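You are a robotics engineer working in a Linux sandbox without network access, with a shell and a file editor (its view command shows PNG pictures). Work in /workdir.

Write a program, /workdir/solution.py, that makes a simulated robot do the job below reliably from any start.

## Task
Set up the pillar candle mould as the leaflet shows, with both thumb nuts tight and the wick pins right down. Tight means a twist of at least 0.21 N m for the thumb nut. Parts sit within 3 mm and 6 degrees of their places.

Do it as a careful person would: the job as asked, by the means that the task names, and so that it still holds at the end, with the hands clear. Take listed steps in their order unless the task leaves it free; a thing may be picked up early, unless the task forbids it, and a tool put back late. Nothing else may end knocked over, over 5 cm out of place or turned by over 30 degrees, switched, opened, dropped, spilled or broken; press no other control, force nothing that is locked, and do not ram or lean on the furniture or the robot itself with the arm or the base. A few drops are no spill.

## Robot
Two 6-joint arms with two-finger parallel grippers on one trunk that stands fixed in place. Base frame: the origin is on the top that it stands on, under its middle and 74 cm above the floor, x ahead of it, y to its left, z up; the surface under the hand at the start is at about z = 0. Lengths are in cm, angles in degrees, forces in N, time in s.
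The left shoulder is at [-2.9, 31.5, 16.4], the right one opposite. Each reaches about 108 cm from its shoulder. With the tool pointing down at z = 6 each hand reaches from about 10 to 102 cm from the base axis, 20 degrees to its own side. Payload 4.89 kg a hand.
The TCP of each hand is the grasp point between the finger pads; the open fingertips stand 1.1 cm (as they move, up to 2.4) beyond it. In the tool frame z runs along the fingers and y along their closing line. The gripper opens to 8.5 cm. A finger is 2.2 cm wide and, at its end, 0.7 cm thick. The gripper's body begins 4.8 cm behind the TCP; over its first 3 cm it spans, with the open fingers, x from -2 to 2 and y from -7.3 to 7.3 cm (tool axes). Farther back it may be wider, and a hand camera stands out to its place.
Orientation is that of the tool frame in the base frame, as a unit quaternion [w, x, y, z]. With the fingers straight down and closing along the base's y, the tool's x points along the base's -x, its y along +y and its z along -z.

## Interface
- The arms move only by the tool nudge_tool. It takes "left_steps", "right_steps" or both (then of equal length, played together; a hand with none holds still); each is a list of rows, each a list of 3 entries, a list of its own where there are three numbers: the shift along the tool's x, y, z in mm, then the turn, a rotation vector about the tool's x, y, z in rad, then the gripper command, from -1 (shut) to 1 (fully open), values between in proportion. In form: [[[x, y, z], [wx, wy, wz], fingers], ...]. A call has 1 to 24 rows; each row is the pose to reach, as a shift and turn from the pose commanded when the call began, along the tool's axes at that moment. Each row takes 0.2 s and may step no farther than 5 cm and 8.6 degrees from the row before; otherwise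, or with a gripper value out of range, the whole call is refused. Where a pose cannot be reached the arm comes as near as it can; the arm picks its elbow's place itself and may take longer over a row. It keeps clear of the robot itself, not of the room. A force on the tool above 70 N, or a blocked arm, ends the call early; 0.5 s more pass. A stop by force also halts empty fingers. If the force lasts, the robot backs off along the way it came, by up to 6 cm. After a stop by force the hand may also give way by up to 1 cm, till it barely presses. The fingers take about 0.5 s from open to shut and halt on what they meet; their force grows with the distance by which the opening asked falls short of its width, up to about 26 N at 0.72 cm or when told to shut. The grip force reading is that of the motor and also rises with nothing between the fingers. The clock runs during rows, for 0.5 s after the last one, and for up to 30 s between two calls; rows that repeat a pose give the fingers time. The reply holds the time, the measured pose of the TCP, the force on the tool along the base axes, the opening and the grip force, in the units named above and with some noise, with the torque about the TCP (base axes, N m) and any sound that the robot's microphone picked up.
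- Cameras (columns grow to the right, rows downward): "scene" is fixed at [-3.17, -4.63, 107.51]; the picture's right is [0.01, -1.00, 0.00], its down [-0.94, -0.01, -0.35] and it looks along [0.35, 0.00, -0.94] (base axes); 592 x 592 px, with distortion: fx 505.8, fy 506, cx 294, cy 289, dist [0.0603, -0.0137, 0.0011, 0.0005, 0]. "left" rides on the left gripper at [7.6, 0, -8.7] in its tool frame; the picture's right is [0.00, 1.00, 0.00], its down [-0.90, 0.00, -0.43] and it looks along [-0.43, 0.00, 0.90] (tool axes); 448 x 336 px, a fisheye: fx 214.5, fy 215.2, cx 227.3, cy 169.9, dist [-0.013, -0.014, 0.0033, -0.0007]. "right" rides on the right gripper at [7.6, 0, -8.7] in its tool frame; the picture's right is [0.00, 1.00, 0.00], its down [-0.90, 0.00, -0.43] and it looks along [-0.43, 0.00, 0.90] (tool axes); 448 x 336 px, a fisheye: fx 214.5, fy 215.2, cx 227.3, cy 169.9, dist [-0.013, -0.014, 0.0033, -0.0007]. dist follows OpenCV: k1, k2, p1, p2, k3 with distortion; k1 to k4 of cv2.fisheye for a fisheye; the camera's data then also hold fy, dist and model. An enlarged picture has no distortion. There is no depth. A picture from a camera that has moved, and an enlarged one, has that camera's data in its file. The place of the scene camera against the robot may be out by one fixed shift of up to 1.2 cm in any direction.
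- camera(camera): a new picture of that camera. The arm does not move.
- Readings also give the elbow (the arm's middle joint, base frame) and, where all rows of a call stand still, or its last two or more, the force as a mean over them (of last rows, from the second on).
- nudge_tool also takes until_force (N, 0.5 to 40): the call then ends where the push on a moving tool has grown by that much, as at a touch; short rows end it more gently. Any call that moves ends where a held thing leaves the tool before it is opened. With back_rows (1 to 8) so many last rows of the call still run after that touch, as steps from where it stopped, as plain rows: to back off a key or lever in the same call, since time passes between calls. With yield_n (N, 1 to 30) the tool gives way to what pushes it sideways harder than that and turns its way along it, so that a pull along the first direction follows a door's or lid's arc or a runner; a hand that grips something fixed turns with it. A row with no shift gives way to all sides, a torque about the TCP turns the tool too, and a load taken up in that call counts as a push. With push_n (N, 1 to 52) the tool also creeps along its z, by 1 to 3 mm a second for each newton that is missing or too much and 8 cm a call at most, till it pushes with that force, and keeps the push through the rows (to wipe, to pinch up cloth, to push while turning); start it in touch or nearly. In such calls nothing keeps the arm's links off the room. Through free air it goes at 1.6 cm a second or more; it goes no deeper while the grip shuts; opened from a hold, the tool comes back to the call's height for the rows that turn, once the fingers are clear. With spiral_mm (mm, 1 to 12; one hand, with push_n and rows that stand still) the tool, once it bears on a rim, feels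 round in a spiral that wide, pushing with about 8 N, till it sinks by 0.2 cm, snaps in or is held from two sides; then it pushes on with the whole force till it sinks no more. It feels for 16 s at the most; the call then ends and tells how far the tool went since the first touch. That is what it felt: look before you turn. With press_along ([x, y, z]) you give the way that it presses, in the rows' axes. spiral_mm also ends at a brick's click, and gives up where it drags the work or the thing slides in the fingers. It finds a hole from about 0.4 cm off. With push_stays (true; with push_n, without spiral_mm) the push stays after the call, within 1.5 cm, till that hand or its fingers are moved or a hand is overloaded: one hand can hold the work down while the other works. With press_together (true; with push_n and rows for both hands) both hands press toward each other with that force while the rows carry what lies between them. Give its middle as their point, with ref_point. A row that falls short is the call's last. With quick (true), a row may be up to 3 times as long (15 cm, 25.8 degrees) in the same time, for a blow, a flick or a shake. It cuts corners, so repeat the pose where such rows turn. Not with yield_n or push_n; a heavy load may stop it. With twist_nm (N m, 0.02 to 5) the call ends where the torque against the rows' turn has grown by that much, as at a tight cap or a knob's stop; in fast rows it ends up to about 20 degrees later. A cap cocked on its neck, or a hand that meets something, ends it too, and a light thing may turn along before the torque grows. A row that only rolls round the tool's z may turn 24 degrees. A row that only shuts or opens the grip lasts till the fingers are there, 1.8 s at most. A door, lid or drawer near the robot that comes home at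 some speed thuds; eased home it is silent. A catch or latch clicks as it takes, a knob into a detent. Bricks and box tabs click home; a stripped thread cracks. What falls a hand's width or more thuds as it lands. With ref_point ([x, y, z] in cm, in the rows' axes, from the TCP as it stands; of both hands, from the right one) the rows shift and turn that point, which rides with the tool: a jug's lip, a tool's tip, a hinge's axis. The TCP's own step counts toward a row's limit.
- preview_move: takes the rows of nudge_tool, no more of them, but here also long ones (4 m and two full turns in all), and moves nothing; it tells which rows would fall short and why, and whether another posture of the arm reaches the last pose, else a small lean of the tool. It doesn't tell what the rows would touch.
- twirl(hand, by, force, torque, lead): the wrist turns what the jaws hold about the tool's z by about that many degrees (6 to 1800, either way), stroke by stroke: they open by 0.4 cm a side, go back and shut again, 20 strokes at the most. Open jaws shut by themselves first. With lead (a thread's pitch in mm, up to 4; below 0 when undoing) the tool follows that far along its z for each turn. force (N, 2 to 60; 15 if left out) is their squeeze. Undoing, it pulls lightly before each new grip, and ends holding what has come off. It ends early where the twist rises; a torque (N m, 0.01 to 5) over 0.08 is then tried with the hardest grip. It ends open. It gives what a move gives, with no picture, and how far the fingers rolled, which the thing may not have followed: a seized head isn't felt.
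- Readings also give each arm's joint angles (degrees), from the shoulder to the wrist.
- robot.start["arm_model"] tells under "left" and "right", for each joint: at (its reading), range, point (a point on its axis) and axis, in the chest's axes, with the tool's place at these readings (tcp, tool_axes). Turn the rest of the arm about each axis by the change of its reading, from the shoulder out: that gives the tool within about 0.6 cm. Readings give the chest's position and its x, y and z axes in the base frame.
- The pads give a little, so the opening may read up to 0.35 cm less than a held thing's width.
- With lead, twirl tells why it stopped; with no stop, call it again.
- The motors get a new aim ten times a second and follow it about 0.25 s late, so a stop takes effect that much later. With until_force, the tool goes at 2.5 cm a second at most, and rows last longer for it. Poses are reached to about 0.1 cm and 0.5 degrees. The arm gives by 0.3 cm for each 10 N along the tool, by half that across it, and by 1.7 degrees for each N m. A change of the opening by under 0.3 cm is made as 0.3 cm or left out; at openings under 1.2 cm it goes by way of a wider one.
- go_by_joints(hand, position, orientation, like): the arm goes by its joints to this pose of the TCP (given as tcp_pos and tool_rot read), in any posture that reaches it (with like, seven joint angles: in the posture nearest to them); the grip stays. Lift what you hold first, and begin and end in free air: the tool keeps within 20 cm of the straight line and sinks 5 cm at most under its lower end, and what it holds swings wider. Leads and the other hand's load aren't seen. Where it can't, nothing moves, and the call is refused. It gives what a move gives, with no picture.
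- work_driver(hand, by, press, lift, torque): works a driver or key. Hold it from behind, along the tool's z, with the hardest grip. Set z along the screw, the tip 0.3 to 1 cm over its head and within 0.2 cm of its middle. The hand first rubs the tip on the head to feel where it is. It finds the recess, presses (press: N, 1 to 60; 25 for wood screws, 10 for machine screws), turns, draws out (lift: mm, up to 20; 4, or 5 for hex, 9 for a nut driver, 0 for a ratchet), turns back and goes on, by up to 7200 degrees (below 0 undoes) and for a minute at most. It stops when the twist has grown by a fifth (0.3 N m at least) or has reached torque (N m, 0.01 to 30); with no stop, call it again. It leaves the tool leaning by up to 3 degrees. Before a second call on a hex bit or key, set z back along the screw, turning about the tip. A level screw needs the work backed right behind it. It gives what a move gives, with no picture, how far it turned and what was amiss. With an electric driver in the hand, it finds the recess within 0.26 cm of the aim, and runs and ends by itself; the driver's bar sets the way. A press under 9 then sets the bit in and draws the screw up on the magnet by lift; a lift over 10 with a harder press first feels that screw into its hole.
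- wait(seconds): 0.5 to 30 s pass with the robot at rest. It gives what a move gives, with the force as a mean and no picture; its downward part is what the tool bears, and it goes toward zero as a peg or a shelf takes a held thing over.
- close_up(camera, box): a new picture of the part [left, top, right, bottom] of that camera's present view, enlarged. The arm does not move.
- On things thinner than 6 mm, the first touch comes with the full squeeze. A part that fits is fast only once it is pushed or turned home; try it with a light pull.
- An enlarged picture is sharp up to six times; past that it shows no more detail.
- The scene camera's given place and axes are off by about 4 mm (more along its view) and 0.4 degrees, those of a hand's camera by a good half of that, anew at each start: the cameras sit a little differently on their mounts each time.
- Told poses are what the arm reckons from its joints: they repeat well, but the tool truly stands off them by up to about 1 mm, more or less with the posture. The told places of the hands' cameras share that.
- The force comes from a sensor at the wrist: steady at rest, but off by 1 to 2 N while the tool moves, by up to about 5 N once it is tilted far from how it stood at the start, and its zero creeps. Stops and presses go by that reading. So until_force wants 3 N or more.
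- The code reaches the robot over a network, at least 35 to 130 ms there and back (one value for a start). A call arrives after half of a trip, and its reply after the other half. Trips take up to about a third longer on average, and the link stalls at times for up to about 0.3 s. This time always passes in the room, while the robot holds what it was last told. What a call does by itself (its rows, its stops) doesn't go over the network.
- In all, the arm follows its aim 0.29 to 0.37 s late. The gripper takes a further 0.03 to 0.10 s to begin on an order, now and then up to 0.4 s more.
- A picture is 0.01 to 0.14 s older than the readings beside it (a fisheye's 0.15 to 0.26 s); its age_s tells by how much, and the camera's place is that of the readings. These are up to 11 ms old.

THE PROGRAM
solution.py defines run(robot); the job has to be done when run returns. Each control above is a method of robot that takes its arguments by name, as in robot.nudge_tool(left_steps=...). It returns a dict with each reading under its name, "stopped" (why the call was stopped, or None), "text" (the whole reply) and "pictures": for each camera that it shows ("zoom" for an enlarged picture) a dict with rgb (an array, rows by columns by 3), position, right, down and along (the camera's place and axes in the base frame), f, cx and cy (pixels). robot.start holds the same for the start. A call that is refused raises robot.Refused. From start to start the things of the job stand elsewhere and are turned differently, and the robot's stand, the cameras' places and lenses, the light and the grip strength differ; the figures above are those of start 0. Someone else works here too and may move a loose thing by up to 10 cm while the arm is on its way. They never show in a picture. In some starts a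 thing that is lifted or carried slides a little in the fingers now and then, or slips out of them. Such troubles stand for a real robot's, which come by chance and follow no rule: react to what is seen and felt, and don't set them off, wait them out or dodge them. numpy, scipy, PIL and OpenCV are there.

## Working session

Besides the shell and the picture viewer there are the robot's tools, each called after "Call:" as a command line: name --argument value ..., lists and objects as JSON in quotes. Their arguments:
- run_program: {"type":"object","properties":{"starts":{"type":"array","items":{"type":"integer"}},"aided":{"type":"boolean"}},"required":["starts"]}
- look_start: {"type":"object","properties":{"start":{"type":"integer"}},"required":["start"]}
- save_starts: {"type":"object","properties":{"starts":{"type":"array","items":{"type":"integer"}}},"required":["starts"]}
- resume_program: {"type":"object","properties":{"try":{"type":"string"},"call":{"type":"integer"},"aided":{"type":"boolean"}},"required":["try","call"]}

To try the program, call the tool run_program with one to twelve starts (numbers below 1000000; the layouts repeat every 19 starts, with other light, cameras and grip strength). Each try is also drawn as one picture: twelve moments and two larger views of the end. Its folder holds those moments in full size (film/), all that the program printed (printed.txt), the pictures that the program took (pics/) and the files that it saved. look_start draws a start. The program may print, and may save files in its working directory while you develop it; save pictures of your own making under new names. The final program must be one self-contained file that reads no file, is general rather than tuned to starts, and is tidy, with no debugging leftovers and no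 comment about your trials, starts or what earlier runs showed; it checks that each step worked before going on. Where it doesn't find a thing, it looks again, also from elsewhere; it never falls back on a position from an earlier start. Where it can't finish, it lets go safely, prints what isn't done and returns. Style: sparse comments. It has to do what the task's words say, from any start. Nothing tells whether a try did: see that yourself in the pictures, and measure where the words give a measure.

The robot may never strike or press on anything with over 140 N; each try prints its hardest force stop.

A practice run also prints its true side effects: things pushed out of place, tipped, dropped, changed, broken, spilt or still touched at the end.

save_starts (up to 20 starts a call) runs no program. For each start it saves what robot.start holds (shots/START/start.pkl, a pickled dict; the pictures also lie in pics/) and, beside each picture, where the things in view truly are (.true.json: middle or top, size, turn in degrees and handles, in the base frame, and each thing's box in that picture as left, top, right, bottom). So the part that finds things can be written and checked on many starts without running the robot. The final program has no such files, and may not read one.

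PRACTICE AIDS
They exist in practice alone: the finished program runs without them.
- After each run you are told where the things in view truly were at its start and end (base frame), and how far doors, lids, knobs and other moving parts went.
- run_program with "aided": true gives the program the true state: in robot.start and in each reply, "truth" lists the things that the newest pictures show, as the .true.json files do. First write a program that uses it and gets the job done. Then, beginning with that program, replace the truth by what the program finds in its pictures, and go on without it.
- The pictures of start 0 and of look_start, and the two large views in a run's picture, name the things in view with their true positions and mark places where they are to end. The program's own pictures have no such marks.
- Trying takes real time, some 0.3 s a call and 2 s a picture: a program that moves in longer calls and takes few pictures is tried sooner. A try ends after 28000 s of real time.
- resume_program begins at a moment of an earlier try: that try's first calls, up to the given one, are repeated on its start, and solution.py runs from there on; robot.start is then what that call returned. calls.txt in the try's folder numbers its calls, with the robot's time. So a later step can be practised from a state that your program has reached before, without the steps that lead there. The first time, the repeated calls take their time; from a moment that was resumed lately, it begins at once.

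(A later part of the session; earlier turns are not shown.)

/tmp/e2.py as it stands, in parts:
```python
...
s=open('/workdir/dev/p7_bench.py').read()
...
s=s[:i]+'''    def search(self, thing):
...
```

View /tmp/seal1013.png

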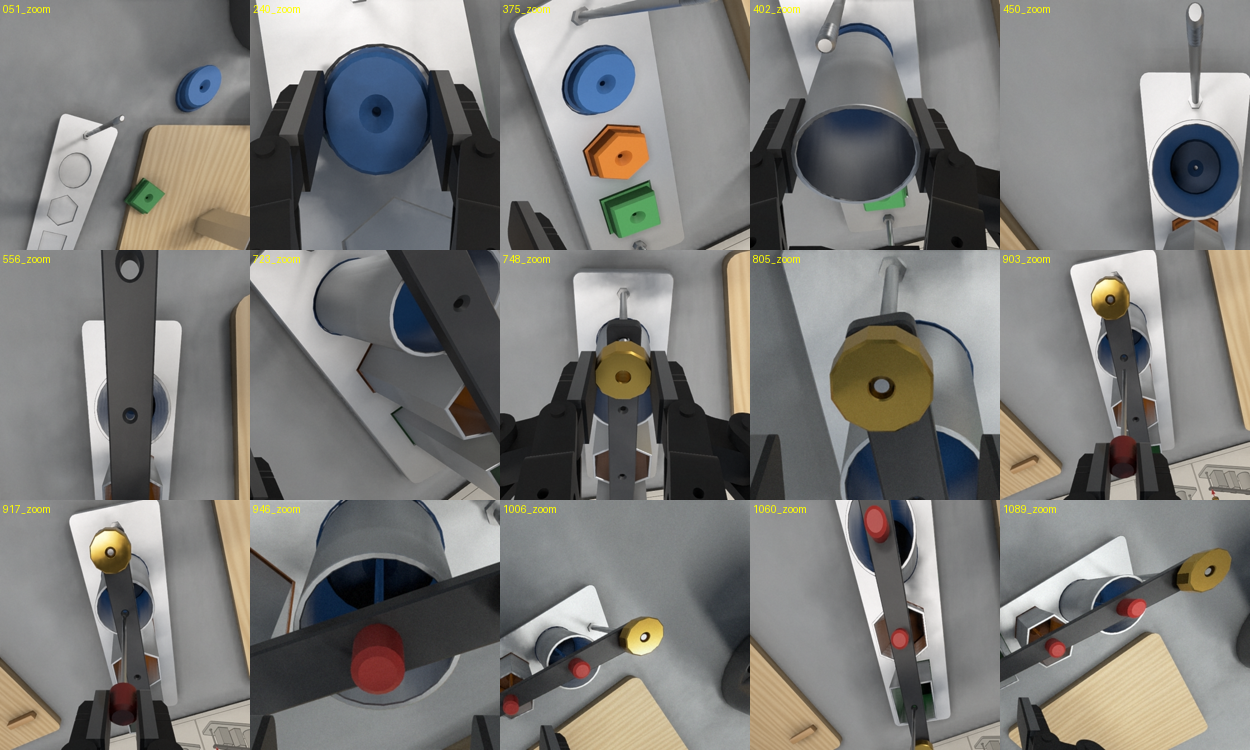

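```bash
cd /workdir/runs/024_start1003; awk '$2>520 && $2<700' calls.txt | awk '{k=$4; if(k!=p){if(p)printf "%s-%s %s(%ss) | ",a,b,p,t; a=$1; t=$2} b=$1; p=k}' | cut -c1-2600; echo; python3 - <<'E'
import glob,json,numpy as np
from PIL import Image,ImageDraw
T={int(l.split()[0]):float(l.split()[1]) for l in open('calls.txt') if l.split() and l.split()[0].isdigit()}
fs=sorted(glob.glob('pics/*_zoom.png'),key=lambda s:int(s.split('/')[1].split('_')[0]))
fs=[f for f in fs if 540<T.get(int(f.split('/')[1].split('_')[0]),0)<700]
pick=[fs[int(k)] for k in np.linspace(0,len(fs)-1,32)]
M=Image.new('RGB',(8*180,4*180))
for i,f in enumerate(pick):
    im=Image.open(f).convert('RGB').resize((180,180)); ImageDraw.Draw(im).text((3,3),f[5:-9],fill=(255,255,0)); M.paste(im,(i%8*180,i//8*180))
M.save('/tmp/bar1003.png')
E
```

```text
578-578 wait(520.9s) | 579-579 close_up(521.0s) | 580-580 preview_move(521.3s) | 581-582 nudge_tool(524.6s) | 583-584 preview_move(526.3s) | 585-585 nudge_tool(528.9s) | 586-586 wait(530.0s) | 587-588 close_up(530.0s) | 589-589 wait(531.3s) | 590-598 close_up(531.3s) | 599-599 nudge_tool(533.4s) | 600-600 wait(534.5s) | 601-602 close_up(534.5s) | 603-604 nudge_tool(535.9s) | 605-605 wait(540.3s) | 606-607 close_up(540.3s) | 608-610 nudge_tool(541.4s) | 611-611 preview_move(544.5s) | 612-612 nudge_tool(546.0s) | 613-613 wait(547.0s) | 614-615 nudge_tool(548.4s) | 616-616 preview_move(549.6s) | 617-617 nudge_tool(551.6s) | 618-618 wait(552.6s) | 619-627 close_up(552.7s) | 628-628 preview_move(553.6s) | 629-629 nudge_tool(558.1s) | 630-630 wait(559.2s) | 631-639 close_up(559.3s) | 640-640 preview_move(560.2s) | 641-642 nudge_tool(565.7s) | 643-643 wait(569.3s) | 644-652 close_up(569.4s) | 653-654 preview_move(579.0s) | 655-655 nudge_tool(583.5s) | 656-656 wait(584.5s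) | 657-658 close_up(584.6s) | 659-659 wait(585.8s) | 660-668 close_up(585.9s) | 669-669 nudge_tool(588.0s) | 670-670 wait(589.1s) | 671-672 close_up(589.2s) | 673-674 nudge_tool(590.5s) | 675-675 wait(594.9s) | 676-677 close_up(595.0s) | 678-680 nudge_tool(596.1s) | 681-681 preview_move(599.3s) | 682-683 nudge_tool(604.8s) | 684-684 wait(609.6s) | 685-690 close_up(609.6s) | 691-691 nudge_tool(611.4s) | 692-692 wait(612.5s) | 693-698 close_up(612.5s) | 699-703 nudge_tool(614.1s) | 704-704 wait(624.0s) | 705-706 close_up(624.0s) | 707-708 preview_move(624.6s) | 709-710 nudge_tool(630.6s) | 711-711 wait(633.4s) | 712-712 close_up(633.4s) | 713-713 wait(634.6s) | 714-722 close_up(634.6s) | 723-723 nudge_tool(636.9s) | 724-724 wait(638.0s) | 725-725 close_up(638.0s) | 726-727 nudge_tool(639.2s) | 728-728 wait(643.6s) | 729-729 close_up(643.7s) | 730-732 nudge_tool(644.7s) | 733-733 preview_move(647.9s) | 734-735 nudge_tool(653.4s) | 736-736 wait(659.8s) | 737-741 close_up(659.9s) | 742-742 nudge_tool(661.6s) | 743-743 wait(662.6s) | 744-748 close_up(662.7s) | 749-753 nudge_tool(664.3s) | 754-754 wait(673.2s) | 755-755 close_up(673.2s) | 756-757 preview_move(673.6s) | 758-758 nudge_tool(677.7s) | 759-759 wait(678.8s) | 760-760 close_up(678.8s) | 761-761 wait(679.9s) | 762-770 close_up(680.0s) | 771-771 nudge_tool(682.4s) | 772-772 wait(683.4s) | 773-773 close_up(683.5s) | 774-775 nudge_tool(684.7s) | 776-776 wait(688.9s) | 777-777 close_up(689.0s) | 778-780 nudge_tool(690.0s) | 781-781 preview_move(693.0s) | 782-782 nudge_tool(698.3s) | 783-783 wait(699.4s) | 
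```

View /tmp/bar1003.png

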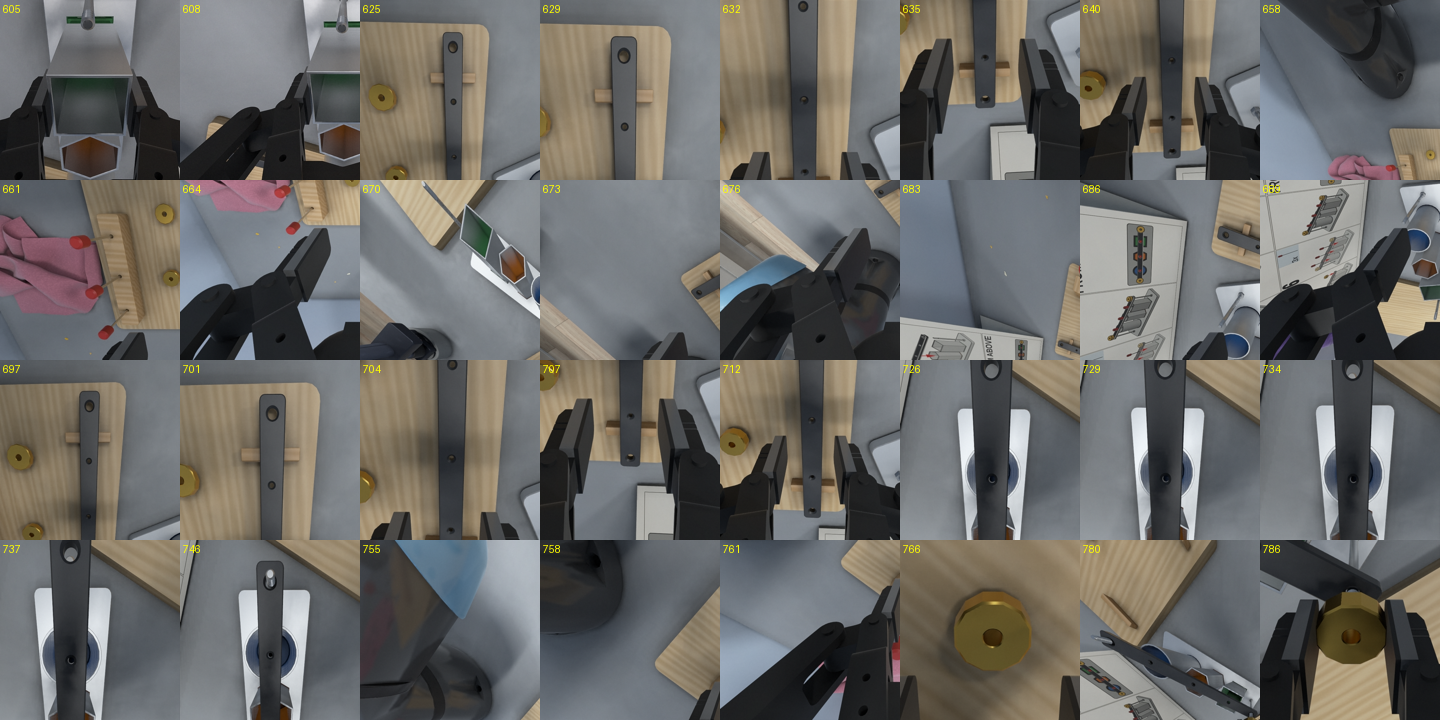

